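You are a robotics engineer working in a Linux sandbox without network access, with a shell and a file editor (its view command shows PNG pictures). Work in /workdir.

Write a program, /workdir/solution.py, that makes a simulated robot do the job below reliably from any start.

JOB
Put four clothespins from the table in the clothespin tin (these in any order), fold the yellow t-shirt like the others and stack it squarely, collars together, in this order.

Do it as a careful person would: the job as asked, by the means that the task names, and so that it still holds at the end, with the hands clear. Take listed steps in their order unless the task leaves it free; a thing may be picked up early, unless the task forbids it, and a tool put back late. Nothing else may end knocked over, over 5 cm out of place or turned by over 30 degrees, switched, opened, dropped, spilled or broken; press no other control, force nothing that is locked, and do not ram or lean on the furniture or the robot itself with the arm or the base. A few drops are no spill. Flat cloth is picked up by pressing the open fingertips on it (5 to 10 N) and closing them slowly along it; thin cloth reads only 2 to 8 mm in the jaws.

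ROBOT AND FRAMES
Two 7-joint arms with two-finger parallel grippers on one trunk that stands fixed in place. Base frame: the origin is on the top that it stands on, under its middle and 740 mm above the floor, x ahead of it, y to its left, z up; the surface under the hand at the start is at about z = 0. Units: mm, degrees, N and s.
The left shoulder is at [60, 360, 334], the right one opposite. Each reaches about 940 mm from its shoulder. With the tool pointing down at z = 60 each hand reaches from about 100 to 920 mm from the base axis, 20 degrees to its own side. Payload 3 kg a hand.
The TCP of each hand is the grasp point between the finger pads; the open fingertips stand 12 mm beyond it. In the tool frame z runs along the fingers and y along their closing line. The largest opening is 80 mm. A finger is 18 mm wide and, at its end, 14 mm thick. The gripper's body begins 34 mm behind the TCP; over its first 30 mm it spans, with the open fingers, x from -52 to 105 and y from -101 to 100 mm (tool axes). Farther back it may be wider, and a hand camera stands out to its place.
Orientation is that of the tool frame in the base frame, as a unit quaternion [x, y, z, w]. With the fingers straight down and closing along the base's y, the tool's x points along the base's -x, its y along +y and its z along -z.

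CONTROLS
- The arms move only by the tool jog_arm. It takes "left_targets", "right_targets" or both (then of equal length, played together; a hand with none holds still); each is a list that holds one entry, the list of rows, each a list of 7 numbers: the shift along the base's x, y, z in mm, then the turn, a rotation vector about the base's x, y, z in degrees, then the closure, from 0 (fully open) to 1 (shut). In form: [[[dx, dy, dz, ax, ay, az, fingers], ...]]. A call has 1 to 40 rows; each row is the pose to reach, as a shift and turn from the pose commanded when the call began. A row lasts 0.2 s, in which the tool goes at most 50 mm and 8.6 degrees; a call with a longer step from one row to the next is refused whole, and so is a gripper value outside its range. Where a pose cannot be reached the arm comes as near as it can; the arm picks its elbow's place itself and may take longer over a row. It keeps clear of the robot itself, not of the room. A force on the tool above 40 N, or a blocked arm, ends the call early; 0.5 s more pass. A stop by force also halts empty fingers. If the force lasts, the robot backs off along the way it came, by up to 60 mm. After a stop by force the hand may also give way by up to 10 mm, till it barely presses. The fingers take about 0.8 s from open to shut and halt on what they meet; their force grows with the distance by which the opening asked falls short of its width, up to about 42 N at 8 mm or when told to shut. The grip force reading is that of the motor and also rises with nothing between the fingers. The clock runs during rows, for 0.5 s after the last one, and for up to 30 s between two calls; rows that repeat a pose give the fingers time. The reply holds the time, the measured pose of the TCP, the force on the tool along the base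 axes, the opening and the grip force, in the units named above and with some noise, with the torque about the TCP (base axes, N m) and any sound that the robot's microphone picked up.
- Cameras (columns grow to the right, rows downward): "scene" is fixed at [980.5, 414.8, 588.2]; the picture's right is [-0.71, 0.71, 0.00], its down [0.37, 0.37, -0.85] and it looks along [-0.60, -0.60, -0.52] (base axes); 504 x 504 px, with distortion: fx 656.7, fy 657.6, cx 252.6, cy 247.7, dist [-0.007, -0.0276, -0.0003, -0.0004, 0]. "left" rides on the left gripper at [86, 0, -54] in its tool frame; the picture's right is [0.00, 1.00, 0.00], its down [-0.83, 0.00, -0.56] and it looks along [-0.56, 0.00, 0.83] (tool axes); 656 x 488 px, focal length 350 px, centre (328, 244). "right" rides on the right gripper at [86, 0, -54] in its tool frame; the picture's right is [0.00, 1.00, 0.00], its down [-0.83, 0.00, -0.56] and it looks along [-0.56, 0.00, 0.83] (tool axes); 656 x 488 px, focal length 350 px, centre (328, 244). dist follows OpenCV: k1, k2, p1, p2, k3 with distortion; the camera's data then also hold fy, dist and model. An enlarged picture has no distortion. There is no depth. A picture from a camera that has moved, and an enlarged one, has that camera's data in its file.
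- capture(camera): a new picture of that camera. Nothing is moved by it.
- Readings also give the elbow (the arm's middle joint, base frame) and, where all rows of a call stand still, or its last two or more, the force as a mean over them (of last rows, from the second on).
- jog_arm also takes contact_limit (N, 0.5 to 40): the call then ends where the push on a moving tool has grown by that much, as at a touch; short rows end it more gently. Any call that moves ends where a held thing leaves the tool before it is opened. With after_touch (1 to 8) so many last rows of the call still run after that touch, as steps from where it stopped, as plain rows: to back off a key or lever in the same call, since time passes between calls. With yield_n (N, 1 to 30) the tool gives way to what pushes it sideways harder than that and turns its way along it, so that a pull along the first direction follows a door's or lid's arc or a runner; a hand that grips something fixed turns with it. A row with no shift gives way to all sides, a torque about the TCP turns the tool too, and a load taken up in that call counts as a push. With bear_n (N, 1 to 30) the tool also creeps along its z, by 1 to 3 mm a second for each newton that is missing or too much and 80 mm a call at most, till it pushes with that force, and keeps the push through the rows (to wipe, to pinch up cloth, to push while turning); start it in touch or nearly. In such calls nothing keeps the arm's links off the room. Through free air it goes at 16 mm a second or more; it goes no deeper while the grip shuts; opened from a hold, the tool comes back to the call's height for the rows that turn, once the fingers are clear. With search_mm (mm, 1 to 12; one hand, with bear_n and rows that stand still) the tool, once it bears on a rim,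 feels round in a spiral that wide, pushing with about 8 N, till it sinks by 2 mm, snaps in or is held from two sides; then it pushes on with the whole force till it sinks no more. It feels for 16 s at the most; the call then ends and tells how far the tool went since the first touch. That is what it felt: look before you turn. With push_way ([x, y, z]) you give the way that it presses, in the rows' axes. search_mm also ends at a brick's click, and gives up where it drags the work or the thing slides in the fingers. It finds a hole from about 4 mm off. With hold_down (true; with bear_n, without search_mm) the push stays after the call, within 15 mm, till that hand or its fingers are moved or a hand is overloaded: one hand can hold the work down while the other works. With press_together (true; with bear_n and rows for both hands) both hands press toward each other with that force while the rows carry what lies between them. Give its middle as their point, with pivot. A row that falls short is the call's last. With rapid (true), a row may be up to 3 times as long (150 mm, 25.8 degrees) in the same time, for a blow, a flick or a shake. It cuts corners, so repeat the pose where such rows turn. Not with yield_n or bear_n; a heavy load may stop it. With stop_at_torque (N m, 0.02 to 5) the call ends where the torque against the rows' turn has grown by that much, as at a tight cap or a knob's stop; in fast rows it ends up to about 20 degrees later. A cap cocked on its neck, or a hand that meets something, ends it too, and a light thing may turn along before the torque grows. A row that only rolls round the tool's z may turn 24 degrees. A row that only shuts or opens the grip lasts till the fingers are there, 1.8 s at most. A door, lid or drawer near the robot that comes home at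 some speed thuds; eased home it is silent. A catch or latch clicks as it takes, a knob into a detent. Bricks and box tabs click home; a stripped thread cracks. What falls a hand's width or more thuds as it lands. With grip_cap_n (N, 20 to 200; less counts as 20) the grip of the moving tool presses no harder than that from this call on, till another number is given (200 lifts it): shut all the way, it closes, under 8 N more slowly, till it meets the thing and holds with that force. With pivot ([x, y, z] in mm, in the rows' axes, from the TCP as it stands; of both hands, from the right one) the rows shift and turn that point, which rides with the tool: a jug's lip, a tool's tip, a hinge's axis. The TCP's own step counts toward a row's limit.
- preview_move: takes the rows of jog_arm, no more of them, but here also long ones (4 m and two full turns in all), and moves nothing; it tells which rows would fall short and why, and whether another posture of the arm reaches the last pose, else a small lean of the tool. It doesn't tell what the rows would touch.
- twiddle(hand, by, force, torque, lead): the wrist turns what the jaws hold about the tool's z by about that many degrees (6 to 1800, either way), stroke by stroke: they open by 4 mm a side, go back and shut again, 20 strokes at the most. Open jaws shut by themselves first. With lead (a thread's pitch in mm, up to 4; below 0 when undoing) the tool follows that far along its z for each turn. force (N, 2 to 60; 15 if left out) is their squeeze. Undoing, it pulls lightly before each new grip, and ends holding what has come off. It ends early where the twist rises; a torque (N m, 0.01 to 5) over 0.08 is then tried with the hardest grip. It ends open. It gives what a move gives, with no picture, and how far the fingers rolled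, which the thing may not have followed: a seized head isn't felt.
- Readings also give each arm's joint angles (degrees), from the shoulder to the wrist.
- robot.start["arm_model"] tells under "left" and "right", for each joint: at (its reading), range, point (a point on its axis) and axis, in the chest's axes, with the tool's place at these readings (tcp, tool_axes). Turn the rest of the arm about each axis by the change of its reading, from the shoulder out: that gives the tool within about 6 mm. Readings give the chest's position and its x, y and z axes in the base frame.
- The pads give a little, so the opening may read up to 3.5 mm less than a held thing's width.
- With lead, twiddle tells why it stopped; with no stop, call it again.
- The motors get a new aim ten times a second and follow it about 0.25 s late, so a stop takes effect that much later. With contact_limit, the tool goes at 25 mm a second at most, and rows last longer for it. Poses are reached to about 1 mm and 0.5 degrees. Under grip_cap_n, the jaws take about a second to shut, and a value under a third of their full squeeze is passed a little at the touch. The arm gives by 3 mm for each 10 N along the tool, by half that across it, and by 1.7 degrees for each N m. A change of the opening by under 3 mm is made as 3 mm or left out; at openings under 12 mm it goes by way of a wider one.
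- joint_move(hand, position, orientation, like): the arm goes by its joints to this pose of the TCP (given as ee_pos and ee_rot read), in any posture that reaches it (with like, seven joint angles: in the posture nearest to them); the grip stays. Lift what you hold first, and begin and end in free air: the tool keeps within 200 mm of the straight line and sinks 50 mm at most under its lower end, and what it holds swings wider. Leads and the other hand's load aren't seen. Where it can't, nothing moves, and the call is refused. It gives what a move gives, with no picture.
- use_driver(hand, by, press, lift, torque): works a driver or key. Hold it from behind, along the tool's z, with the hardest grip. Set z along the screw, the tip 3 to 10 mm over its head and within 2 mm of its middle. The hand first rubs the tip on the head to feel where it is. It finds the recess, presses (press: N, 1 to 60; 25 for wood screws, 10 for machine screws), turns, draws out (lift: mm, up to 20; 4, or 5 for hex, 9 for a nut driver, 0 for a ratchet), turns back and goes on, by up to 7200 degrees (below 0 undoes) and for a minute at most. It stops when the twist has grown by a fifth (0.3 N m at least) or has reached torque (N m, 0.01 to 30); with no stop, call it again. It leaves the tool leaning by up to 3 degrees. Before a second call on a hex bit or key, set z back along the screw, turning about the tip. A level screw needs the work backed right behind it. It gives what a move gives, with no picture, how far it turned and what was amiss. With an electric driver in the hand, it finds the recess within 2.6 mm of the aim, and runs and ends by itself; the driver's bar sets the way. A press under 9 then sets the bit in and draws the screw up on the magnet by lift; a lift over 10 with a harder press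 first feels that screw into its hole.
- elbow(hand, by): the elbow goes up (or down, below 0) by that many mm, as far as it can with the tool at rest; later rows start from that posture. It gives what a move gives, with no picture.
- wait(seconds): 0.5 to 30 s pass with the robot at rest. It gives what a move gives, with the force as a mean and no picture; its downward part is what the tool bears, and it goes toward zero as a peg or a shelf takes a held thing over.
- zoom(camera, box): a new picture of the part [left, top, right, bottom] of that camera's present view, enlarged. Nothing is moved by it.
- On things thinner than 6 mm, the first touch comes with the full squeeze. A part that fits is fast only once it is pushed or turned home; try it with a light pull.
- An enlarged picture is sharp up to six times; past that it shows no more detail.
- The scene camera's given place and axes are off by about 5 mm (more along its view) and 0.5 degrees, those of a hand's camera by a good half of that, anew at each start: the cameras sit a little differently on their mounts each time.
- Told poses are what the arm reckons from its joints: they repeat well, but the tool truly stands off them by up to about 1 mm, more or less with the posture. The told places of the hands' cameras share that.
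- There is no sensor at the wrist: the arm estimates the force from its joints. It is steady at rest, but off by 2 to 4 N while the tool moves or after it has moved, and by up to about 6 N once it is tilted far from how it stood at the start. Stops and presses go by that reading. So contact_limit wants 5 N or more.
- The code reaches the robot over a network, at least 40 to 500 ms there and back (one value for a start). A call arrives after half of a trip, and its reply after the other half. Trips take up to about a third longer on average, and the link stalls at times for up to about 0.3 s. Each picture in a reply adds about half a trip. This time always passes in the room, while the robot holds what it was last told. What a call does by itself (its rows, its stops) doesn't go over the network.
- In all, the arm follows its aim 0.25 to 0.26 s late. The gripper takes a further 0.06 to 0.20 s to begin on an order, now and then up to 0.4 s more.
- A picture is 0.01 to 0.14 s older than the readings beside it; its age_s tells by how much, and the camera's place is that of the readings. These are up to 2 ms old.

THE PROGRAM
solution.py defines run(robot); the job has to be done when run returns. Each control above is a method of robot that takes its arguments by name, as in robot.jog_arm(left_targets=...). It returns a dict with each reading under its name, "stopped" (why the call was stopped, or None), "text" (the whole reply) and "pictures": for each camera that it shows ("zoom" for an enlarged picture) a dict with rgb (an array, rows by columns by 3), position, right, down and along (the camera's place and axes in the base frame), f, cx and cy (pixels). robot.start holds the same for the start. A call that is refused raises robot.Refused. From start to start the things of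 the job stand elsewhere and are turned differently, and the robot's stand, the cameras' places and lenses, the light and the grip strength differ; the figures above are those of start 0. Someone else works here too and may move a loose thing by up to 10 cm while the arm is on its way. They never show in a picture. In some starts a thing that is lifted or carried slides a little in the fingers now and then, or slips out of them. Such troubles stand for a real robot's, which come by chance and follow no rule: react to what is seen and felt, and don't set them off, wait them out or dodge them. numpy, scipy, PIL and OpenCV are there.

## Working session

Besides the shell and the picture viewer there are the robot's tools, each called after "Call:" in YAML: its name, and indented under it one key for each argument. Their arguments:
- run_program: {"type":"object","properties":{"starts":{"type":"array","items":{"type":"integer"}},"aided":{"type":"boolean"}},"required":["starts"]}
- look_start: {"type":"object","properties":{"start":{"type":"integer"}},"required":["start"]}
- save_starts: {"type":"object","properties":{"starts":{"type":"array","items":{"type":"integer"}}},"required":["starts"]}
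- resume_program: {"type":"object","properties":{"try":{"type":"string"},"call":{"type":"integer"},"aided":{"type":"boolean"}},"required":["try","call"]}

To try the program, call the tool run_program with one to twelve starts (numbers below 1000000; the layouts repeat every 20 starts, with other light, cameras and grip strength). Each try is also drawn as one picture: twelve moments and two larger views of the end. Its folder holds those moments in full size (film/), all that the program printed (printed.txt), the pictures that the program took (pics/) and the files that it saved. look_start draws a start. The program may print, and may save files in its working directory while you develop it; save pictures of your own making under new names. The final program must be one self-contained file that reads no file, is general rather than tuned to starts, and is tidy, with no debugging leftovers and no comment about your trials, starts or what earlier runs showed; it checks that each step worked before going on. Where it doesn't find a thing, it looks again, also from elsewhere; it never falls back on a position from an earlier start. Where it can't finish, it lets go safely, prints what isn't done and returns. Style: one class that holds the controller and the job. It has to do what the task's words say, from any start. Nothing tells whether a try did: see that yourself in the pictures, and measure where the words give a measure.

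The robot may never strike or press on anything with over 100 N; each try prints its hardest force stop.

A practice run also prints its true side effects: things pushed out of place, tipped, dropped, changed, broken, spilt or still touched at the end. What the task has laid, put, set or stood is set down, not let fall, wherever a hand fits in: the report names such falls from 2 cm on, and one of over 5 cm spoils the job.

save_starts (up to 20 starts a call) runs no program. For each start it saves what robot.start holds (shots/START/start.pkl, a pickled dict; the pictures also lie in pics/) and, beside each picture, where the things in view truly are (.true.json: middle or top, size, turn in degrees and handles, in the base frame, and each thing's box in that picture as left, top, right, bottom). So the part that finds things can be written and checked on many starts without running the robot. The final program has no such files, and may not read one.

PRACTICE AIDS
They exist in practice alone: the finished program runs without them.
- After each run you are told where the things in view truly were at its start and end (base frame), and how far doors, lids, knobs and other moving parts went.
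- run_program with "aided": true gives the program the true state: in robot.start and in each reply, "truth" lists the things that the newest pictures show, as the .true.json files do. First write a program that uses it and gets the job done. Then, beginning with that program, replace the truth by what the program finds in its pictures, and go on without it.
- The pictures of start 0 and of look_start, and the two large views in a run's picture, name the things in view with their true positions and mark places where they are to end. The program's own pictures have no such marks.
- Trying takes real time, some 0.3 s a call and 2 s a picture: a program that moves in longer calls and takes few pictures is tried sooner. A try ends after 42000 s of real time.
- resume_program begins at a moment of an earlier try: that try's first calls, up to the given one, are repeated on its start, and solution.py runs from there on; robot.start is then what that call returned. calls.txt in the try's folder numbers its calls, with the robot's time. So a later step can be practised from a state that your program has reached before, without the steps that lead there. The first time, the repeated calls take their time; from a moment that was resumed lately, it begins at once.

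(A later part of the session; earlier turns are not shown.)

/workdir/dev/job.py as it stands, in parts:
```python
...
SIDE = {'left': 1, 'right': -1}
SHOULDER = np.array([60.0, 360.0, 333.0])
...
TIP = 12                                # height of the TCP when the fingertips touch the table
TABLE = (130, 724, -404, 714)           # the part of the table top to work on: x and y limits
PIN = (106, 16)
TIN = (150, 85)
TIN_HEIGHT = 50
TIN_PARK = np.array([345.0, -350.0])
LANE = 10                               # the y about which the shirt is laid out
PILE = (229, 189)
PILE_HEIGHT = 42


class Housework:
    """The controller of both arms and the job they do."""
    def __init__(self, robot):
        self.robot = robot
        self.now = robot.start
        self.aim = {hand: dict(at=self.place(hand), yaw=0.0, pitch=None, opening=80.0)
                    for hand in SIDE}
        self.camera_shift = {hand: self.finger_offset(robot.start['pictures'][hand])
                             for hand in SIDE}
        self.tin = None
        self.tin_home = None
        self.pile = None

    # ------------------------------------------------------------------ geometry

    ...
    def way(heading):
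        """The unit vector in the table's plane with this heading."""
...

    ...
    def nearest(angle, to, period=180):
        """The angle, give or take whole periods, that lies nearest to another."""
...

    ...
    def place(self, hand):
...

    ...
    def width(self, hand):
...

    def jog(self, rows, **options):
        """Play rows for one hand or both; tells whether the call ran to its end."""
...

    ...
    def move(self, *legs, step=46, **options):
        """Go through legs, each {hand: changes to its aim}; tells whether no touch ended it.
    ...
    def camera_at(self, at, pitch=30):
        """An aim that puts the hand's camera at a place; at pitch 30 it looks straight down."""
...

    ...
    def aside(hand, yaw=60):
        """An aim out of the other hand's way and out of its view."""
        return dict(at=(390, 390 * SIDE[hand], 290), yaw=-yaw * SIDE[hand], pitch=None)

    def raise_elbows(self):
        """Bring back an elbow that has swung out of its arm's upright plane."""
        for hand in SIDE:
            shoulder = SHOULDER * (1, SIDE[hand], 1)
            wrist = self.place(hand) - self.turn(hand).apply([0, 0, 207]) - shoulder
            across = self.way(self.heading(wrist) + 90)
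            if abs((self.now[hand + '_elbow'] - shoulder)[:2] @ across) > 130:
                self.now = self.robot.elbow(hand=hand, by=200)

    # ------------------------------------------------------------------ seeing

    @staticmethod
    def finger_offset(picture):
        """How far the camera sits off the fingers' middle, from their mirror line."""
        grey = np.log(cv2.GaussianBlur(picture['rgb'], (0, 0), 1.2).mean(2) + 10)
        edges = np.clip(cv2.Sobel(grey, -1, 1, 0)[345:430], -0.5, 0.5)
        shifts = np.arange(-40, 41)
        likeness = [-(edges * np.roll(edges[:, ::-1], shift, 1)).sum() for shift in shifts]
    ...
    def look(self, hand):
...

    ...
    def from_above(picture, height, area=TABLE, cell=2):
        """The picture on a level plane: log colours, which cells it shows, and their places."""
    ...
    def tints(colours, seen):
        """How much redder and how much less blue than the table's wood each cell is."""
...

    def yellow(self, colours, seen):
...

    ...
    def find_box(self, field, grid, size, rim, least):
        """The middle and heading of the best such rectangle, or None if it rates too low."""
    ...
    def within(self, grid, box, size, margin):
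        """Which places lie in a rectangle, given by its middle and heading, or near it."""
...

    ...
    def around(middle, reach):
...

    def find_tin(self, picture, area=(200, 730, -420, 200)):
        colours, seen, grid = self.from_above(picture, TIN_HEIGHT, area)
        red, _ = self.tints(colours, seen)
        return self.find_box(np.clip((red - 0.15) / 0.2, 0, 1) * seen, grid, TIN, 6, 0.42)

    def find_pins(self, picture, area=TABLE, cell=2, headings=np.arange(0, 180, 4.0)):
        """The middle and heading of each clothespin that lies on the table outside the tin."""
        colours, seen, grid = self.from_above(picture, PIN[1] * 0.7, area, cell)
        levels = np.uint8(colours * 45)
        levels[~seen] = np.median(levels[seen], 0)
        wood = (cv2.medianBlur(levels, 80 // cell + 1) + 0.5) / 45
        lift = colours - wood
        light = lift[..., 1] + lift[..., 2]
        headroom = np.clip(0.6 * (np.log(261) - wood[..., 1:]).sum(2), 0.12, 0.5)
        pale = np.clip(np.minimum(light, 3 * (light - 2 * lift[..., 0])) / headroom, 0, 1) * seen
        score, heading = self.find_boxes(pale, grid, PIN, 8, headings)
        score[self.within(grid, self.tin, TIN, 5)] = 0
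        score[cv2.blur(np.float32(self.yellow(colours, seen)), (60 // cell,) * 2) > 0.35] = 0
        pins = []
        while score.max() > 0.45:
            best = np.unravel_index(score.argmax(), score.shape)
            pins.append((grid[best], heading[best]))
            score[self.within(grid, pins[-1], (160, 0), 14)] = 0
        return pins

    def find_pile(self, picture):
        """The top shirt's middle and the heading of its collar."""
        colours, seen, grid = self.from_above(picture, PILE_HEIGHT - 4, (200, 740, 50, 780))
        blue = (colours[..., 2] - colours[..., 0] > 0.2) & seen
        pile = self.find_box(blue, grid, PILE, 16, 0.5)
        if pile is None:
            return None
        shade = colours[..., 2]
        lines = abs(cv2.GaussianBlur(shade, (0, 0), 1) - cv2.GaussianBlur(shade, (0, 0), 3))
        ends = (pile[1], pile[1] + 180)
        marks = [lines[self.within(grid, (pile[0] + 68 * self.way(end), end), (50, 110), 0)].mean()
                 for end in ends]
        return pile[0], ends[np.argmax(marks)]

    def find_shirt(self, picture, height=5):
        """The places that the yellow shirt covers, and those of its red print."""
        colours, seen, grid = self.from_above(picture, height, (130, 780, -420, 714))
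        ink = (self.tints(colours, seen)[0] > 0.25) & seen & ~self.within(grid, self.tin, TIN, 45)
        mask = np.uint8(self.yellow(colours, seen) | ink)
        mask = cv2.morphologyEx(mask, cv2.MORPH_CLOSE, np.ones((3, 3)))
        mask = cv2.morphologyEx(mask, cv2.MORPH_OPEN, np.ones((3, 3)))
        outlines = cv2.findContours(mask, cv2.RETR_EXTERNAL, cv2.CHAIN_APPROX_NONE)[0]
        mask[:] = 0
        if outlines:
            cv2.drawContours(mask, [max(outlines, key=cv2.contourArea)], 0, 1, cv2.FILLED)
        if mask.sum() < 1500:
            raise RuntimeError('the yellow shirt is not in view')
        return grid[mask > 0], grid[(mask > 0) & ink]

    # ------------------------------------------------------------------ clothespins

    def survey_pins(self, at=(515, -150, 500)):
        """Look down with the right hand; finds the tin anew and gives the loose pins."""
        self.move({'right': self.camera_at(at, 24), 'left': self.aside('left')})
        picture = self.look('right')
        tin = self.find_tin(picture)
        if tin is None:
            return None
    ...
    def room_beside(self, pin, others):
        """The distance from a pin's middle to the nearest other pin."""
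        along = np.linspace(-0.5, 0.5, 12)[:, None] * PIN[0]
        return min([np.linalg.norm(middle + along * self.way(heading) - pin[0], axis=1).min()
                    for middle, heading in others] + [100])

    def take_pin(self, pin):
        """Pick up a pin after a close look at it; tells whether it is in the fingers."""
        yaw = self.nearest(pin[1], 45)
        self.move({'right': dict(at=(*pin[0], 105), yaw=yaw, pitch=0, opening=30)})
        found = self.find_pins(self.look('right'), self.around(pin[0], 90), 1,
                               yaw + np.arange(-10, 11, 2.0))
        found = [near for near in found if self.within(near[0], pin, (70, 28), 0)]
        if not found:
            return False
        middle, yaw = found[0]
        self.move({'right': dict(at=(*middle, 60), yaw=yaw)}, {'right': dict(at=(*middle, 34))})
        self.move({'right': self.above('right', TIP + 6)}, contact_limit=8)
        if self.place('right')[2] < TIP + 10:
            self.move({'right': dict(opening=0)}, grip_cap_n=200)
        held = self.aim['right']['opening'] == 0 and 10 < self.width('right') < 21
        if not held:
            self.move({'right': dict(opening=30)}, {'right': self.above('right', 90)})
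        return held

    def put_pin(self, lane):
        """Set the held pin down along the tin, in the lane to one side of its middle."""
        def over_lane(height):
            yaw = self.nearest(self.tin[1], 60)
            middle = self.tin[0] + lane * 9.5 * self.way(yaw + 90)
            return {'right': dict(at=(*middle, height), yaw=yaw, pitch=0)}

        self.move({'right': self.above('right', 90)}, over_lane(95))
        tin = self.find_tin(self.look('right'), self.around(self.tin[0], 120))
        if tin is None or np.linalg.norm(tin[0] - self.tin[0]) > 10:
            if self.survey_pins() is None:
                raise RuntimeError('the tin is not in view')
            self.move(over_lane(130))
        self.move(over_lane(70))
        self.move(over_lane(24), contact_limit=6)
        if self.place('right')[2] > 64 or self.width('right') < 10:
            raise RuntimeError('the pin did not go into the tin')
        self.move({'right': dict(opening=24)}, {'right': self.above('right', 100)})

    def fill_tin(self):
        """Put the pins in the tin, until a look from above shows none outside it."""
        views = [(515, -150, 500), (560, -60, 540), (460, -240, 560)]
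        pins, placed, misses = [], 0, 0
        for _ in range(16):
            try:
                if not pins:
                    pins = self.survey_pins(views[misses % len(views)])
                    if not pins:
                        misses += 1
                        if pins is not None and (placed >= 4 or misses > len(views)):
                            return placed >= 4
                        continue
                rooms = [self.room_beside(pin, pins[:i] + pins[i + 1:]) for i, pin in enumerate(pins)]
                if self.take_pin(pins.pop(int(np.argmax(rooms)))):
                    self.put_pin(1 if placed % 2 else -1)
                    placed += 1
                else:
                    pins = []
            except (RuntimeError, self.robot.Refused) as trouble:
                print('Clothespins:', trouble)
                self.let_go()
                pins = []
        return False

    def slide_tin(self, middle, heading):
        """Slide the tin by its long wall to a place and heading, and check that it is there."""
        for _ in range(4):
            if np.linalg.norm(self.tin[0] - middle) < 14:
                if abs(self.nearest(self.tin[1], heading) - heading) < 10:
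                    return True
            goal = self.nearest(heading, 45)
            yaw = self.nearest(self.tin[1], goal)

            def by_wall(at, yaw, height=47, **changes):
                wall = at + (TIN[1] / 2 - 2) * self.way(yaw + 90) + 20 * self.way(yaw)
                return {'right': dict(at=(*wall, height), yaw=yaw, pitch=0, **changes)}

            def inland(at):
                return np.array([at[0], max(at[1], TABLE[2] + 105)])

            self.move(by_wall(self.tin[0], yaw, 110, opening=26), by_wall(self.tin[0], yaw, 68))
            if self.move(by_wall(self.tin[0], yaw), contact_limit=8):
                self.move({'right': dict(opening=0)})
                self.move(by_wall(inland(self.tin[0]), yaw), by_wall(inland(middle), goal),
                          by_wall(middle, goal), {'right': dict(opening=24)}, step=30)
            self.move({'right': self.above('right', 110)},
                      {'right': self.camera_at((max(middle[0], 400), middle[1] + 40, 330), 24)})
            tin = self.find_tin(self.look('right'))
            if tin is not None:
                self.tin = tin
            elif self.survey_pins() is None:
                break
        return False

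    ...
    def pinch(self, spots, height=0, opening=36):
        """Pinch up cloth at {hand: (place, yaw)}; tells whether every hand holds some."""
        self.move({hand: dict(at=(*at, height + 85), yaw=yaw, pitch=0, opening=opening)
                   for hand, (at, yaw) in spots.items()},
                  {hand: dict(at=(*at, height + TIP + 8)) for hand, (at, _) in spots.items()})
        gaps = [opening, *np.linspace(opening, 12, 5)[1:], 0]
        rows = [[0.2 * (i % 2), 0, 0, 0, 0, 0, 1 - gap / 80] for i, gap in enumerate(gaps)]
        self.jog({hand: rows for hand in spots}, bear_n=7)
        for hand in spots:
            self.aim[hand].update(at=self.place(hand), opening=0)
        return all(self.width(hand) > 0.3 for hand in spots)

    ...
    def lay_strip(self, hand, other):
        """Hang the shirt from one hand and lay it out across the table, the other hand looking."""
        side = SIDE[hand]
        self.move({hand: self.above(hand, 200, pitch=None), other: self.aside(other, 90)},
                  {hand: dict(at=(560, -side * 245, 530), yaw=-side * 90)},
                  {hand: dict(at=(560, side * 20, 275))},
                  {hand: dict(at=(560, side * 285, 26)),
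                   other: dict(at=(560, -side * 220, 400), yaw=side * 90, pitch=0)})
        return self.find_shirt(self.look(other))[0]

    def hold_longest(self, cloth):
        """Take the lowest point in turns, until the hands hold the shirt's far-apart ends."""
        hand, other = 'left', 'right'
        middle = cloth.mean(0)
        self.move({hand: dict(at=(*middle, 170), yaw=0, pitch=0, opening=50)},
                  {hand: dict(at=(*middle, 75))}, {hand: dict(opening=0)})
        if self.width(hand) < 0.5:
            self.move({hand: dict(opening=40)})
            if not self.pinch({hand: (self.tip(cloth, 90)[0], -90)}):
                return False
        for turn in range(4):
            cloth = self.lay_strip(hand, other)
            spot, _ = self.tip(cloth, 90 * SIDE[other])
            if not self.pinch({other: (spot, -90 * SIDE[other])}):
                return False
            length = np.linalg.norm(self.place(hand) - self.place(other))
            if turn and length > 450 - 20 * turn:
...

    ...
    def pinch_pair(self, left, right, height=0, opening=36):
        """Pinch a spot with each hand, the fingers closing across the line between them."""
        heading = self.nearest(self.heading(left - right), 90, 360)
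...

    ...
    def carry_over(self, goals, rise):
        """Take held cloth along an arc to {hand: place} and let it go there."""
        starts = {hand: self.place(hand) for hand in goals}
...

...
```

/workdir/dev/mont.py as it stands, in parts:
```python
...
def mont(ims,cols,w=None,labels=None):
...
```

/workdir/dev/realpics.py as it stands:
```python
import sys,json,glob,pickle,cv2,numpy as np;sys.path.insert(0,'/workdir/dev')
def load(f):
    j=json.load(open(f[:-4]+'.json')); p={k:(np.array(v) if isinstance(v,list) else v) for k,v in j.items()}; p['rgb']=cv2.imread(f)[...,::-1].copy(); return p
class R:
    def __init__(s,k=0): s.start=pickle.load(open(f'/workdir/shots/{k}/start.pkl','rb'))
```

View /tmp/a.png

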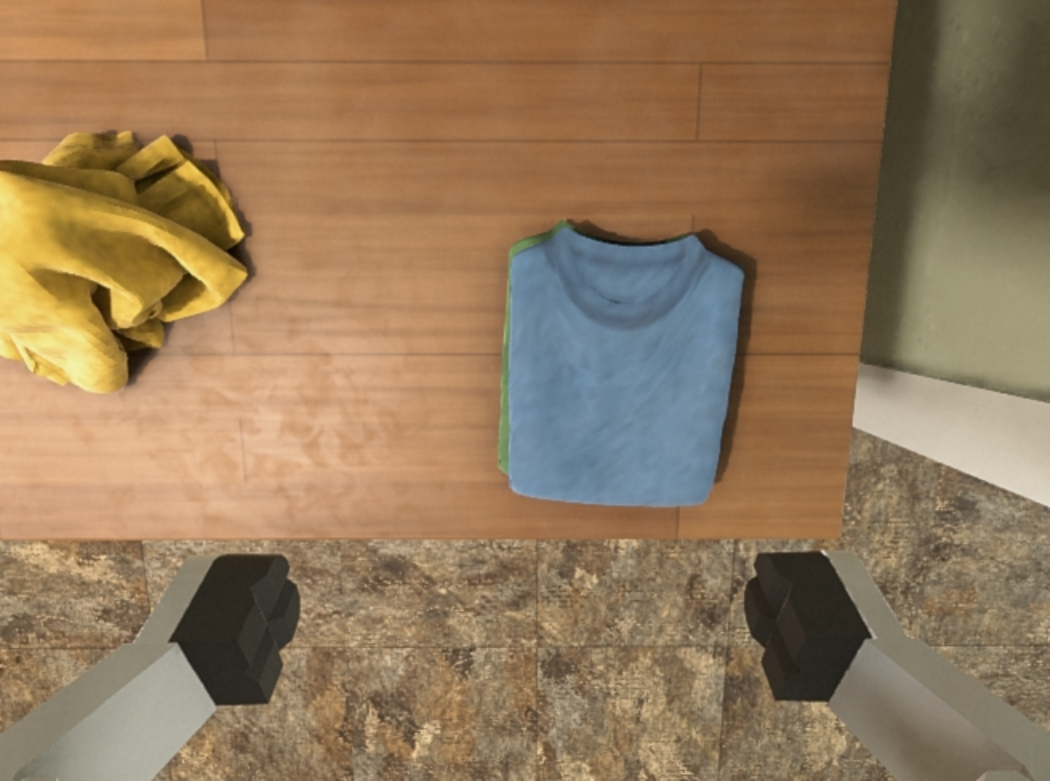

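```bash
cd /workdir; cp dev/job.py dev/job_v1.py
python3 - <<'E'
s=open('dev/job.py').read()
head=s[:s.index("    # ------------------------------------------------------------------ clothespins")]
def rep(a,b):
    global head
    assert head.count(a)==1,a
    head=head.replace(a,b)
rep('''TABLE = (130, 724, -404, 714) ''','''TABLE = (130, 724, -404, 780) ''')
rep('''TIN_PARK = np.array([345.0, -350.0])
LANE = 10                               # the y about which the shirt is laid out
PILE = (229, 189)
PILE_HEIGHT = 42
''','''TIN_PARK = np.array([365.0, -347.0])    # where the tin waits while the shirt needs the table
PILE = (229, 189)
PILE_HEIGHT = 42
PILE_PARK = 240                         # a y at which both hands reach over the pile
REST_JOINTS = (0, -17, 0, 143, 0, 52, -60)
# Half of the flat shirt's outline, as (way from the hem, way from the middle line).
SHIRT = np.array([(0, 159), (250, 157), (233, 192), (313, 244), (387, 138), (427, 54), (410, 0)])
''')
rep('''        self.tin_home = None
        self.pile = None
''','''        self.pile = None
        self.homes = {}
''')
rep('''        return dict(at=(390, 390 * SIDE[hand], 290), yaw=-yaw * SIDE[hand], pitch=None)
''','''        return dict(at=(480, 380 * SIDE[hand], 270), yaw=-yaw * SIDE[hand], pitch=None)
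''')
a=head.index("    def raise_elbows"); b=head.index("    # ------------------------------------------------------------------ seeing")
head=head[:a]+'''    def withdraw(self, *hands):
        """Take hands out to their own sides, and set right an elbow that has swung over."""
        self.move({hand: self.aside(hand) for hand in hands})
        for hand in hands:
            if abs(self.now[hand + '_joint angles'][2]) > 25:
                self.now = self.robot.joint_move(hand=hand, position=self.now[hand + '_ee_pos'],
                                                 orientation=self.now[hand + '_ee_rot'],
                                                 like=list(REST_JOINTS))

    def let_go(self):
        """Set down whatever the hands hold and take them clear."""
        for hand in SIDE:
            self.aim[hand].update(at=self.place(hand), pitch=None)
        holding = [hand for hand in SIDE if self.aim[hand]['opening'] == 0]
        if holding:
            shift = min(0, 620 - max(self.place(hand)[0] for hand in holding))
            self.move({hand: dict(at=self.place(hand) + (shift, 0, 0)) for hand in holding},
                      {hand: dict(at=np.minimum(self.place(hand) + (shift, 0, 0), (1e3, 1e3, 90)))
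                       for hand in holding})
            self.move({hand: self.above(hand, TIP + 10) for hand in holding}, contact_limit=12)
            self.move({hand: self.above(hand, self.place(hand)[2] + 4) for hand in holding},
                      {hand: dict(opening=24) for hand in holding})
        self.move({hand: self.above(hand, max(self.place(hand)[2], 130)) for hand in SIDE})
        self.withdraw(*SIDE)

'''+head[b:]
a=head.index("    def find_tin"); b=head.index("    def find_pins")
head=head[:a]+'''    def find_tin(self, picture, area=(200, 730, -420, 200), cell=2):
        """The tin stands where both its foot and its rim would show red in the picture."""
        red = []
        for height in (2, TIN_HEIGHT):
            colours, seen, grid = self.from_above(picture, height, area, cell)
            mask = np.uint8((self.tints(colours, seen)[0] > 0.25) & seen)
            for outline in cv2.findContours(mask, cv2.RETR_EXTERNAL, cv2.CHAIN_APPROX_SIMPLE)[0]:
                cv2.fillConvexPoly(mask, cv2.convexHull(outline), 1)
            red.append(np.where(seen, mask, np.nan))
        tin = self.find_box(np.nan_to_num(np.fmin(*red), nan=0.5), grid, TIN, 6, 0.42)
        return tin and (tin[0], self.nearest(tin[1], self.tin[1] if self.tin else 90))

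'''+head[b:]
rep('''        score[self.within(grid, self.tin, TIN, 5)] = 0
''','''        score[self.within(grid, self.tin, TIN, 5)] = 0
        score[cv2.erode(np.uint8(seen), np.ones((30 // cell,) * 2)) == 0] = 0
''')
head=head[:head.index("    def find_pile")]
open('dev/job.py','w').write(head+open('/dev/stdin').read()) if 0 else open('/tmp/head.py','w').write(head)
E
cat > /tmp/rest.py <<'E'
    @staticmethod
    def largest_patch(mask):
        """The largest connected part of a mask, with its holes filled."""
        mask = cv2.morphologyEx(np.uint8(mask), cv2.MORPH_CLOSE, np.ones((3, 3)))
        mask = cv2.morphologyEx(mask, cv2.MORPH_OPEN, np.ones((3, 3)))
        outlines = cv2.findContours(mask, cv2.RETR_EXTERNAL, cv2.CHAIN_APPROX_NONE)[0]
        mask[:] = 0
        if outlines:
            cv2.drawContours(mask, [max(outlines, key=cv2.contourArea)], 0, 1, cv2.FILLED)
        return mask > 0

    def find_shirt(self, picture, height=5):
        """The places that the yellow shirt covers, and whether its red print shows."""
        colours, seen, grid = self.from_above(picture, height, (130, 780, -420, 780))
        ink = (self.tints(colours, seen)[0] > 0.25) & seen & ~self.within(grid, self.tin, TIN, 45)
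        mask = self.largest_patch(self.yellow(colours, seen) | ink)
        if mask.sum() < 1500:
            raise RuntimeError('the yellow shirt is not in view')
        return grid[mask], (mask & ink).sum() > 80

    def local(self, places, frame):
        """Places as (along, across) in a frame that is given by its origin and heading."""
        return (places - frame[0]) @ np.array([self.way(frame[1]), self.way(frame[1] + 90)]).T

    def world(self, frame, along, across):
        return frame[0] + along * self.way(frame[1]) + across * self.way(frame[1] + 90)

    def rectangle(self, places, toward):
        """The tightest rectangle round places, headed within 45 degrees of a heading; its size."""
        middle, _, angle = cv2.minAreaRect(np.float32(places))
        frame = np.array(middle), self.nearest(angle, toward, 90)
        return frame, np.ptp(self.local(places, frame), axis=0)

    def find_pile(self, picture):
        """The blue shirt's middle and the heading of its collar, where its outline is notched."""
        colours, seen, grid = self.from_above(picture, PILE_HEIGHT - 8, (200, 740, 0, 780))
        blue = grid[self.largest_patch((colours[..., 2] - colours[..., 0] > 0.15) & seen)]
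        if len(blue) * 4 < 0.7 * PILE[0] * PILE[1]:
            return None
        frame, size = self.rectangle(blue, 0)
        frame = frame[0], frame[1] + 90 * (size[1] > size[0])
        along = self.local(blue, frame)[:, 0]
        collar_ahead = (along > along.max() - 16).sum() < (along < along.min() + 16).sum()
        return frame[0], self.nearest(frame[1] + 180 * (not collar_ahead), 180, 360)

    def fit_shirt(self, cloth):
        """Match the flat shirt's outline to the cloth.

        Gives the hem's middle with the heading to the collar, the share of the body that the
        cloth fills, and the area of cloth that lies outside the outline.
        """
        cell, reach, centre = 5, 62, np.array([215, 0])
        outline = np.vstack([SHIRT, SHIRT[::-1] * (1, -1)])
        body = np.vstack([SHIRT[[0, 1, 4, 5, 6]], SHIRT[[5, 4, 1, 0]] * (1, -1)])
        corner = cloth.mean(0) - cell * 100
        mask = np.zeros((200, 200), 'u1')
        mask[tuple(np.clip(np.rint((cloth - corner) / cell).astype(int), 0, 199).T)] = 1
        rim = np.float32(mask - cv2.erode(mask, cv2.getStructuringElement(cv2.MORPH_CROSS, (3, 3))))

        def drawn(polygon, heading):
            image = np.zeros((2 * reach + 1,) * 2, 'u1')
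            corners = self.local(polygon, (centre, -heading))[:, ::-1] / cell + reach
            return cv2.fillPoly(image, [np.int32(corners * 16)], 1, shift=4)

        def rate(heading):
            trunk, whole = drawn(body, heading), drawn(outline, heading)
            depth = sum(cv2.distanceTransform(side, cv2.DIST_L2, 3) for side in (trunk, 1 - trunk))
            near = cv2.dilate(whole, np.ones((7, 7)))
            score = (cv2.filter2D(rim, -1, np.exp(-(depth - 1) ** 2 / 4))
                     + cv2.filter2D(np.float32(mask), -1, np.float32(0.12 * near + 0.03 * trunk)))
            best = np.unravel_index(score.argmax(), score.shape)
            return (score[best], heading, corner + cell * np.array(best),
                    cv2.filter2D(np.float32(mask), -1, np.float32(trunk))[best] / trunk.sum(),
                    mask.sum() - cv2.filter2D(np.float32(mask), -1, np.float32(near))[best])

        rough = max(map(rate, range(0, 360, 5)))[1]
        _, heading, middle, filled, stray = max(map(rate, rough + np.arange(-3, 4)))
        return (middle - centre[0] * self.way(heading), heading), filled, stray * cell ** 2

    # ------------------------------------------------------------------ clothespins

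    def survey_pins(self):
        """Look down with the right hand, from elsewhere if need be; finds the tin and the pins."""
        for view in ((510, -150, 500), (450, -220, 570), (520, -20, 570)):
            self.move({'right': self.camera_at(view, 24), 'left': self.aside('left')})
            picture = self.look('right')
            tin = self.find_tin(picture)
            if tin:
                self.tin = tin
                return self.find_pins(picture)
        raise RuntimeError('the tin is not in view')

    def room_beside(self, pin, others):
        """The distance from a pin's middle to the nearest other pin."""
        along = np.linspace(-0.5, 0.5, 12)[:, None] * PIN[0]
        return min([np.linalg.norm(middle + along * self.way(heading) - pin[0], axis=1).min()
                    for middle, heading in others] + [100])

    def lower(self, hand, height):
        """Go down gently to a height; tells whether nothing was in the way."""
        for _ in range(2):
            self.move({hand: self.above(hand, height)}, contact_limit=12)
            if self.place(hand)[2] < height + 4:
                return True
            self.move({hand: self.above(hand, self.place(hand)[2] + 4)})
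        return False

    def take_pin(self, pin):
        """Pick up a pin after a close look at it; tells whether it is in the fingers."""
        yaw = self.nearest(pin[1], 45)
        self.move({'right': dict(at=(*pin[0], 105), yaw=yaw, pitch=0, opening=30)})
        found = self.find_pins(self.look('right'), self.around(pin[0], 90), 1,
                               yaw + np.arange(-10, 11, 2.0))
        found = [near for near in found if self.within(near[0], pin, (70, 28), 0)]
        if not found:
            return False
        middle, yaw = found[0]
        self.move({'right': dict(at=(*middle, 60), yaw=yaw)}, {'right': dict(at=(*middle, 34))})
        if self.lower('right', TIP + 6):
            self.move({'right': dict(opening=0)}, grip_cap_n=200)
            if 10 < self.width('right') < 21:
                return True
        self.move({'right': dict(opening=30)}, {'right': self.above('right', 90)})
        return False

    def hover_at_tin(self, along, across, **changes):
        """Bring the right hand over a place in the tin's own frame, checking where the tin is."""
        def over(height):
            return {'right': dict(at=(*self.world(self.tin, along, across), height),
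                                  yaw=self.tin[1], pitch=0, **changes)}

        for _ in range(3):
            self.move({'right': self.above('right', max(self.place('right')[2], 90))}, over(125))
            tin = self.find_tin(self.look('right'), self.around(self.tin[0], 130), 1)
            if tin and np.linalg.norm(tin[0] - self.tin[0]) < 20:
                self.tin = tin
                self.move(over(76))
                return
            self.survey_pins()
        raise RuntimeError('the tin is not where it was seen')

    def put_pin(self, count):
        """Set the held pin down in the tin, beside or on those that are there already."""
        self.hover_at_tin(0, 9 if count % 2 else -9)
        if self.width('right') < 10:
            raise RuntimeError('a clothespin slipped out')
        self.lower('right', (35, 35, 40, 49)[min(count, 3)])
        if self.place('right')[2] > 64:
            raise RuntimeError('a clothespin did not go into the tin')
        self.move({'right': dict(opening=22)}, {'right': self.above('right', 100)})

    def fill_tin(self):
        """Put the pins in the tin, until a look from above shows none outside it."""
        pins, placed = [], 0
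        for _ in range(14):
            try:
                pins = pins or self.survey_pins()
                if not pins:
                    if placed >= 4:
                        return
                    self.move({'right': self.camera_at((560, -60, 540), 24)})
                    pins = self.find_pins(self.look('right'))
                    if not pins:
                        break
                rooms = [self.room_beside(pin, pins[:i] + pins[i + 1:]) for i, pin in enumerate(pins)]
                if self.take_pin(pins.pop(int(np.argmax(rooms)))):
                    self.put_pin(placed)
                    placed += 1
                else:
                    pins = []
            except (RuntimeError, self.robot.Refused) as trouble:
                print('Clothespins:', trouble)
                self.let_go()
                pins = []
        print('Not sure that all four clothespins are in the tin.')

    def slide_tin(self, middle, heading):
        """Slide the tin by its long wall to a place and heading, and check that it is there."""
        grip = (20, 2 - TIN[1] / 2)

        def carry(at, yaw, inland=0):
            at = np.array([at[0], max(at[1], TABLE[2] + inland)])
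            return {'right': dict(at=(*self.world((at, yaw), *grip), 50), yaw=yaw)}

        for _ in range(4):
            self.hover_at_tin(*grip, opening=24)
            if self.lower('right', 50):
                self.move({'right': dict(opening=0)})
                self.move(carry(*self.tin, 105), carry(middle, heading, 105), carry(middle, heading),
                          {'right': dict(opening=22)}, step=30)
                self.tin = middle, heading
            self.move({'right': self.above('right', 110)},
                      {'right': self.camera_at((max(middle[0], 400) + 30, middle[1] + 30, 360), 24)})
            tin = self.find_tin(self.look('right'))
            if tin:
                self.tin = tin
            else:
                self.survey_pins()
            if np.linalg.norm(self.tin[0] - middle) < 15 and abs(self.tin[1] - heading) < 10:
                return
        raise RuntimeError('the tin could not be moved')

    # ------------------------------------------------------------------ the pile

    def look_at_pile(self, stacked=False):
        """Find the pile anew: by its blue shirt, or by the yellow one once that lies on it."""
        near = self.pile[0] if self.pile else np.array([530, 520])
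        for shift, height in (((0, 0), 480), ((-30, -90), 580), ((-30, 90), 580)):
            self.move({'left': self.camera_at((*(np.maximum(near, (470, 0)) + shift), height), 24)})
            picture = self.look('left')
            if stacked:
                cloth = self.find_shirt(picture, PILE_HEIGHT + 12)[0]
                pile = self.rectangle(cloth, self.pile[1])[0]
            else:
                pile = self.find_pile(picture)
            if pile:
                self.pile = pile
                return picture
        raise RuntimeError('the pile is not in view')

    def push_pile(self, middle, heading):
        """Push the bottom shirt with the open left fingers along an arc to a place and heading."""
        start, facing = self.pile
        shift = middle - start
        quarter = round((self.heading(shift) - (facing + heading) / 2) / 90)
        headings = np.linspace(facing, heading, 7) if np.linalg.norm(shift) > 60 else np.full(7, facing)
        pushes = headings + 90 * quarter
        arc = np.cumsum([(0, 0), *map(self.way, (pushes[1:] + pushes[:-1]) / 2)], axis=0)
        arc *= np.linalg.norm(shift) / np.linalg.norm(arc[-1])
        slip = self.local(shift - arc[-1], (0, pushes[3] + 0))[1] / np.linalg.norm(shift)
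        path = start + arc + np.linspace(0, 1, 7)[:, None] * (shift - arc[-1])
        depth = PILE[quarter % 2] / 2 + 12
        yaws = pushes + 180 + self.nearest(pushes[3] + 180, -45, 360) - (pushes[3] + 180)

        def behind(step, gap=0, height=19):
            at = self.world((path[step], pushes[step]), -depth - gap, np.clip(-slip * depth, -35, 35))
            return {'left': dict(at=(*at, height), yaw=yaws[step], pitch=30, opening=80)}

        self.move(behind(0, 40, 170), behind(0, 40, 80))
        self.move(behind(0, 40), *map(behind, range(7)), step=22)
        self.move(behind(6, 30), behind(6, 30, 170))
        self.pile = middle, heading

    def move_pile(self, middle, heading, stacked):
        """Push the pile, and look, until it stands near enough to a place and heading."""
        for _ in range(4):
            if np.linalg.norm(self.pile[0] - middle) < 25:
                return
            self.push_pile(middle, heading)
            self.look_at_pile(stacked)
        raise RuntimeError('the pile could not be moved')

    def pile_park(self):
        """The end of an arc along which the pile can be pushed to where both hands reach it."""
        def end(heading):
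            course = self.way((heading + self.pile[1]) / 2 + 90)
            return self.pile[0] + course * (PILE_PARK - self.pile[0][1]) / course[1], heading

        def strain(pile):
            far = np.linalg.norm(self.world(pile, -110, 76) - SHOULDER[:2] * (1, -1))
            near = np.linalg.norm(self.world(pile, 150, -76) - SHOULDER[:2])
            return max(far - 760, 300 - near, 0) + 0.3 * abs(pile[1] - self.pile[1])

        return min(map(end, self.pile[1] + np.arange(-45, 46, 3)), key=strain)

    # ------------------------------------------------------------------ handling cloth

    def overview(self, height=5):
        """Clear the hands away and find the shirt from above."""
        self.withdraw(*SIDE)
        self.move({'left': self.camera_at((480, 70, 590), 24)})
        return self.find_shirt(self.look('left'), height)

    def tip(self, cloth, heading, inset=20):
        """A spot just inside the cloth's farthest point along a heading."""
        reach = cloth @ self.way(heading)
        ends = cloth[reach > reach.max() - 3]
        end = ends[np.linalg.norm(ends - ends.mean(0), axis=1).argmin()]
        inward = self.heading(cloth[np.linalg.norm(cloth - end, axis=1) < 45].mean(0) - end)
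        return end + inset * self.way(inward)

    def check_hold(self, *hands):
        if min(map(self.width, hands)) < 0.3:
            raise RuntimeError('the cloth is not in the fingers')

    def pinch(self, spots, height=0, opening=36):
        """Pinch up cloth at {hand: (place, yaw)}; tells whether every hand holds some."""
        def over(height, apart=0, least=0):
            return {hand: dict(at=(max(at[0], least), at[1] + apart * SIDE[hand], height),
                               yaw=yaw, pitch=0, opening=opening) for hand, (at, yaw) in spots.items()}

        legs = [over(height + 85), over(height + TIP + 8)]
        if len(spots) == 2 and min(self.place(hand)[2] for hand in SIDE) > 200:
            legs.insert(0, over(200, max(0, 280 + spots['right'][0][1] - spots['left'][0][1]), 400))
        self.move(*legs)
        gaps = [opening, *np.linspace(opening, 12, 5)[1:], 0]
        rows = [[0.2 * (i % 2), 0, 0, 0, 0, 0, 1 - gap / 80] for i, gap in enumerate(gaps)]
        self.jog({hand: rows for hand in spots}, bear_n=7)
        for hand in spots:
            self.aim[hand].update(at=self.place(hand), opening=0)
        if min(map(self.width, spots)) > 0.3:
            return True
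        self.release(*spots)
        return False

    def release(self, *hands):
        """Open the fingers and lift them off the cloth."""
        self.move({hand: dict(opening=40) for hand in hands},
                  {hand: self.above(hand, self.aim[hand]['at'][2] + 85) for hand in hands})

    def pinch_pair(self, left, right, height=0, opening=36):
        """Pinch a spot with each hand, the fingers closing across the line between them."""
        heading = self.nearest(self.heading(left - right), 90, 360)
        return self.pinch({'left': (left, heading - 180), 'right': (right, heading)}, height, opening)

    def take(self, one, other):
        """Pinch two spots; where one lies behind the other, the arm from across takes the far one."""
        slant = (-0.3 * np.sign(one[1] + other[1]), 1)
        left, right = (one, other) if (one - other) @ slant > 0 else (other, one)
        if not self.pinch_pair(left, right):
            raise RuntimeError('the fingers missed the cloth')

    def held_line(self):
        """The middle between the hands, their distance, and the heading from right to left."""
        left, right = self.place('left')[:2], self.place('right')[:2]
        return ((left + right) / 2, np.linalg.norm(left - right),
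                self.nearest(self.heading(left - right), 90, 360))

    def pair(self, span, x, y, height, heading=90):
        """An aim for both hands with their cameras outward."""
        return {hand: dict(at=(*((x, y) + side * span / 2 * self.way(heading)), height),
                           yaw=heading - 90 - 90 * side, pitch=None) for hand, side in SIDE.items()}

    def hang(self, height, longest):
        """Lift what both hands hold until it hangs across the robot's front, and pull it taut."""
        middle, span, heading = self.held_line()
        self.move(*(self.pair(span, *pose)
                    for pose in np.linspace((*middle, 60, heading), (450, 0, height, 90), 4)))
        if longest > span + 10:
            taut = not self.move(self.pair(longest, 450, 0, height), contact_limit=5)
            span = self.held_line()[1] - 15 if taut else longest
        self.check_hold(*SIDE)
        return span

    def lay(self, span, *path):
        """Take what both hands hold through poses (x, y, height, heading) and let it go."""
        self.move(*(self.pair(span, *pose) for pose in path))
        self.release(*SIDE)

    # ------------------------------------------------------------------ spreading the shirt

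    def lay_strip(self, hand, other):
        """Hang the shirt from one hand and lay it out across the table, the other hand looking."""
        side = SIDE[hand]
        self.move({hand: self.above(hand, 200, pitch=None), other: self.aside(other, 90)},
                  {hand: dict(at=(560, -side * 235, 530), yaw=-side * 90),
                   other: dict(at=(470, -side * 520, 270))},
                  {hand: dict(at=(560, side * 20, 275))},
                  {hand: dict(at=(560, side * 280, 26)),
                   other: dict(at=(560, -side * 220, 400), yaw=side * 90, pitch=0)})
        self.check_hold(hand)
        return self.find_shirt(self.look(other))[0]

    def hold_longest(self, cloth):
        """Take the lowest point in turns, until the hands hold the shirt's far-apart ends."""
        hand, other = 'left', 'right'
        if len(cloth) * 4 < 45e3:
            self.move({hand: dict(at=(*cloth.mean(0), 170), yaw=0, pitch=0, opening=50)},
                      {hand: self.above(hand, 75)}, {hand: dict(opening=0)})
        if not 0.5 < self.width(hand) < 35 or self.aim[hand]['opening']:
            self.move({hand: self.above(hand, max(self.place(hand)[2], 170), opening=40)})
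            self.pinch({hand: (self.tip(cloth, 90), -90)})
        for turn in range(4):
            self.check_hold(hand)
            cloth = self.lay_strip(hand, other)
            for inset in (20, 32):
                if self.pinch({other: (self.tip(cloth, 90 * SIDE[other], inset), -90 * SIDE[other])}):
                    break
            else:
                break
            if turn and self.held_line()[1] > 450 - 20 * turn:
                return
            self.release(hand)
            hand, other = other, hand
        raise RuntimeError('the ends of the shirt were not found')

    def open_up(self, cloth):
        """Lay the shirt out by its longest diagonal, then by one end and a third corner."""
        self.hold_longest(cloth)
        span = self.hang(330, self.held_line()[1] + 30)
        self.lay(span, (230, 0, 360), (310, 0, 280), (620, 0, 70), (680, 0, 22))
        cloth = self.overview()[0]
        third = self.tip(cloth, 180)
        end = max(self.tip(cloth, 70), self.tip(cloth, -70), key=lambda end: abs(end[1] - third[1]))
        self.take(third, end)
        span = self.hang(370, min(490, self.held_line()[1] + 50))
        self.lay(span, (200, 0, 400), (270, 0, 320), (580, 0, 70), (640, 0, 22))

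    def lay_by_hem(self, cloth, frame, face_up):
        """Take the hem's corners and draw the shirt onto the table, face down and hem near."""
        hem = cloth[self.local(cloth, frame)[:, 0] < 130]
        self.take(*(self.tip(hem, frame[1] + 135 * side, 24) for side in (1, -1)))
        _, span, heading = self.held_line()
        span = self.hang(430, 320 if span < 275 else 0)
        if (self.way(frame[1]) @ self.way(heading - 90) > 0) == face_up:
            self.lay(span, (460, 0, 430, 135), (470, -120, 430, 180), (470, -130, 210, 180),
                     (470, 40, 22, 180))
            cloth = self.overview()[0]
            self.take(*(self.tip(cloth, heading, 24) for heading in (35, 145)))
            span = self.hang(430, 320 if self.held_line()[1] < 275 else 0)
        self.lay(span, (770, 0, 460), (765, 0, 350), (400, 0, 70), (285, 0, 22))

    def spread(self):
        """Work on the shirt until it lies flat and face down; gives its places and its frame."""
        tries = 0
        for _ in range(10):
            try:
                cloth, face_up = self.overview()
                frame, filled, stray = self.fit_shirt(cloth)
                print('FIT', frame, round(filled, 2), stray, face_up, len(cloth) * 4)
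                if filled > 0.95 and stray < 1500 and not face_up and self.way(frame[1])[0] > 0.9:
                    return cloth, frame
                if filled > 0.6 and stray < 8000 and tries < 3:
                    tries += 1
                    self.lay_by_hem(cloth, frame, face_up)
                else:
                    tries = 0
                    self.open_up(cloth)
            except (RuntimeError, self.robot.Refused) as trouble:
                print('Spreading the shirt:', trouble)
                self.let_go()
        raise RuntimeError('the shirt could not be spread out')

    # ------------------------------------------------------------------ folding and stacking

    def carry_over(self, goals, rise):
        """Take held cloth along an arc to {hand: place} and let it go there."""
        starts = {hand: self.place(hand) for hand in goals}
        self.move(*({hand: dict(at=starts[hand] + (goal - starts[hand]) * (1 - np.cos(t)) / 2
                                + (0, 0, rise * np.sin(t))) for hand, goal in goals.items()}
                    for t in np.linspace(0, np.pi, 9)[1:]), step=36)
        self.check_hold(*goals)
        self.release(*goals)

    def fold_side(self, cloth, frame, hand, crease):
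        """Fold the sleeve and hem corner on a hand's side over a line this far from the middle."""
        side, other = SIDE[hand], 'right' if hand == 'left' else 'left'
        flat = self.local(cloth, frame) * (1, side)
        for inset in (0, 8):
            grips = {hand: self.tip(flat[(flat[:, 0] > 240) & (flat[:, 0] < 370)], 85, 20 + inset),
                     other: np.array([30, flat[abs(flat[:, 0] - 30) < 8, 1].max() - 11 - inset])}
            if self.pinch({each: (self.world(frame, along, side * across), frame[1] - 90 * SIDE[each])
                           for each, (along, across) in grips.items()}):
                self.carry_over({each: np.r_[self.world(frame, along, side * (2 * crease - across)), 26]
                                 for each, (along, across) in grips.items()}, 55)
                return
        raise RuntimeError('the fingers missed the side of the shirt')

    def take_end(self, cloth, frame, insets, height, opening):
        """Pinch the corners of the cloth's end that is nearest to a frame's origin."""
        flat = self.local(cloth, frame)
        middle = np.median(flat[flat[:, 0] < flat[:, 0].min() + 100, 1])
        for inset in insets:
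            spots = [self.world(frame, flat[abs(flat[:, 1] - middle - 66 * side) < 8, 0].min() + inset,
                                middle + 76 * side) for side in (1, -1)]
            if self.pinch_pair(*sorted(spots, key=lambda spot: -spot[1]), height, opening):
                return inset
        raise RuntimeError('the fingers missed the end of the shirt')

    def fold(self, cloth, frame):
        """Fold the sides in and the hem up to the collar; gives the packet's places."""
        frame = frame[0], self.nearest(frame[1], 0, 360)
        self.fold_side(cloth, frame, 'left', PILE[1] / 2)
        cloth = self.overview()[0]
        self.fold_side(cloth, frame, 'right', PILE[1] / 2)
        cloth = self.overview(8)[0]
        length = np.ptp(self.local(cloth, frame)[:, 0])
        inset = self.take_end(cloth, frame, (6, 20), 6, 44)
        travel = 2 * (length - PILE[0] - inset) + 10
        self.carry_over({hand: np.r_[self.place(hand)[:2] + travel * self.way(frame[1]), 40]
                         for hand in SIDE}, 135)
        return self.overview(12)[0]

    def stack(self, cloth, heading, height):
        """Lift the packet by its fold and draw it onto the pile, face up, the collars together."""
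        inset = self.take_end(cloth, (np.zeros(2), heading), (8, 22), height + 16, 56)
        middle, span, facing = self.held_line()
        across = self.pile[1] - 90
        poses = [(*middle, height + 70, facing), (*(middle + 130 * self.way(heading)), height + 230, facing),
                 (*(middle + 150 * self.way(heading)), 300, facing)]
        end = inset - PILE[0] / 2
        poses += [(*self.world(self.pile, end + ahead, 0), PILE_HEIGHT + above, across)
                  for ahead, above in ((265, 260), (250, 205), (150, 140), (40, 60), (0, 30))]
        self.move(*(self.pair(span, *pose) for pose in poses[:4]), step=36)
        self.check_hold(*SIDE)
        self.move(*(self.pair(span, *pose) for pose in poses[4:]), step=28)
        self.release(*SIDE)

    def run(self):
        raise NotImplementedError


def run(robot):
    Housework(robot).run()
E
cat /tmp/head.py /tmp/rest.py > dev/job.py
cat > /tmp/p4.py <<'E'
import sys,time;sys.path.insert(0,'/workdir/dev')
from realpics import *
from job import *
from mont import mont
H=Housework(R(0)); H.tin=(np.array([345.,-350]),0)
for f in ['008_start0/pics/067_left','008_start5/pics/081_left','008_start1/pics/154_left','008_start3/pics/078_left']:
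    H.pile=H.find_pile(load(f'/workdir/runs/{f}.png')); print(f,H.pile,H.pile_park())
ims=[];names=[]
fs=[f'008_start3/pics/{n}_left' for n in (102,114,124,135,145)]+['008_start0/pics/103_left','008_start5/pics/117_left','008_start1/pics/187_left','008_start1/pics/176_left']
for f in fs:
    p=load(f'/workdir/runs/{f}.png'); H.tin=(np.array([392.,-166]),93) if 'start1' in f else (np.array([345.,-350]),0)
    cloth,up=H.find_shirt(p); t=time.time(); fr,fill,stray=H.fit_shirt(cloth); print(f,fr,fill,stray,up,len(cloth)*4,time.time()-t)
    im=p['rgb'][...,::-1].copy()
    def px(P): d=np.c_[P,np.full(len(P),4)]-p['position']; return np.int32(np.c_[p['cx']+p['f']*(d@p['right'])/(d@p['along']),p['cy']+p['f']*(d@p['down'])/(d@p['along'])])
    cv2.polylines(im,[px(np.array([H.world(fr,a,b) for a,b in np.vstack([SHIRT,SHIRT[::-1]*(1,-1)])]))],True,(255,0,0),1)
    hem=cloth[H.local(cloth,fr)[:,0]<130]
    for s in (1,-1): cv2.circle(im,tuple(map(int,px(H.tip(hem,fr[1]+135*s,24)[None])[0])),4,(0,0,255),-1)
    ims.append(im[:380]);names.append(f'{f[9:]} {fill:.2f} {stray:.0f}')
cv2.imwrite('/tmp/a.png',mont(ims,3,560,names))
for k,n,tin in ((1,'011',(383,-157,93)),(3,'022',(379,-204,67)),(3,'035',(379,-204,67)),(3,'047',(379,-204,67)),(3,'060',(379,-204,67))):
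    r=R(0)
    for h in SIDE: r.start['pictures'][h]=load(f'/workdir/runs/008_start{k}/pics/000_{h}.png')
    G=Housework(r); p=load(f'/workdir/runs/008_start{k}/pics/{n}_right.png'); p['position']=p['position']-p['right']*G.camera_shift['right']; t=time.time()
    print(k,n,tin,G.find_tin(p,G.around(np.array(tin[:2]),130),1),time.time()-t)
E
rm -f /tmp/a.png; python3 /tmp/p4.py
```

```text
008_start0/pics/067_left (array([483.10345459, 476.75854492]), np.float64(158.19859313964844)) (array([479.79165225, 240.        ]), np.float64(200.19859313964844))
008_start5/pics/081_left (array([486.56936646, 490.90606689]), np.float64(210.73548698425293)) (array([529.61748578, 240.        ]), np.float64(168.73548698425293))
008_start1/pics/154_left (array([491.66351318, 524.33947754]), np.float64(207.09555435180664)) (array([529.5800448, 240.       ]), np.float64(168.09555435180664))
008_start3/pics/078_left (array([572.96160889, 577.00152588]), np.float64(177.79740142822266)) (array([533.35753292, 240.        ]), np.float64(168.79740142822266))
008_start3/pics/102_left (array([536.91783589, 190.89612854]), np.int64(291)) 0.6884867154408933 850.0 True 91484 1.123002529144287
008_start3/pics/114_left (array([ 529.63285575, -165.66792897]), np.int64(83)) 0.8087190320722105 600.0 False 108064 1.310105562210083
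008_start3/pics/124_left (array([239.51130258,  19.1430864 ]), np.int64(1)) 0.9919401266551525 50.0 False 140932 1.2387938499450684
008_start3/pics/135_left (array([322.1221126 ,  17.44760957]), np.int64(0)) 0.9746124031007752 0.0 False 136628 1.198082447052002
008_start3/pics/145_left (array([319.7871667 , -45.66718788]), np.int64(1)) 0.8246018038764152 25.0 False 107664 1.226423978805542
008_start0/pics/103_left (array([ 534.81732808, -182.67077924]), np.int64(85)) 0.8904532304725169 0.0 True 117500 1.1485743522644043
008_start5/pics/117_left (array([555.78026234, 225.90567327]), np.int64(270)) 0.9306067067261097 1000.0 True 122892 1.1670348644256592
008_start1/pics/187_left (array([559.62491132, 161.00388464]), np.int64(269)) 0.7478894858019954 2550.0 True 101228 1.191314935684204
008_start1/pics/176_left (array([ 527.91589602, -205.09240298]), np.int64(85)) 0.7687560270009643 3675.0 False 104184 1.2532806396484375
1 011 (383, -157, 93) (array([ 384., -154.]), np.float64(93.0)) 0.5813720226287842
3 022 (379, -204, 67) (array([ 378., -205.]), np.float64(66.0)) 0.45362281799316406
3 035 (379, -204, 67) (array([ 383., -207.]), np.float64(67.0)) 0.6119410991668701
3 047 (379, -204, 67) (array([ 380., -207.]), np.float64(67.0)) 0.4804260730743408
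3 060 (379, -204, 67) (array([ 380., -206.]), np.float64(67.0)) 0.46195244789123535
```

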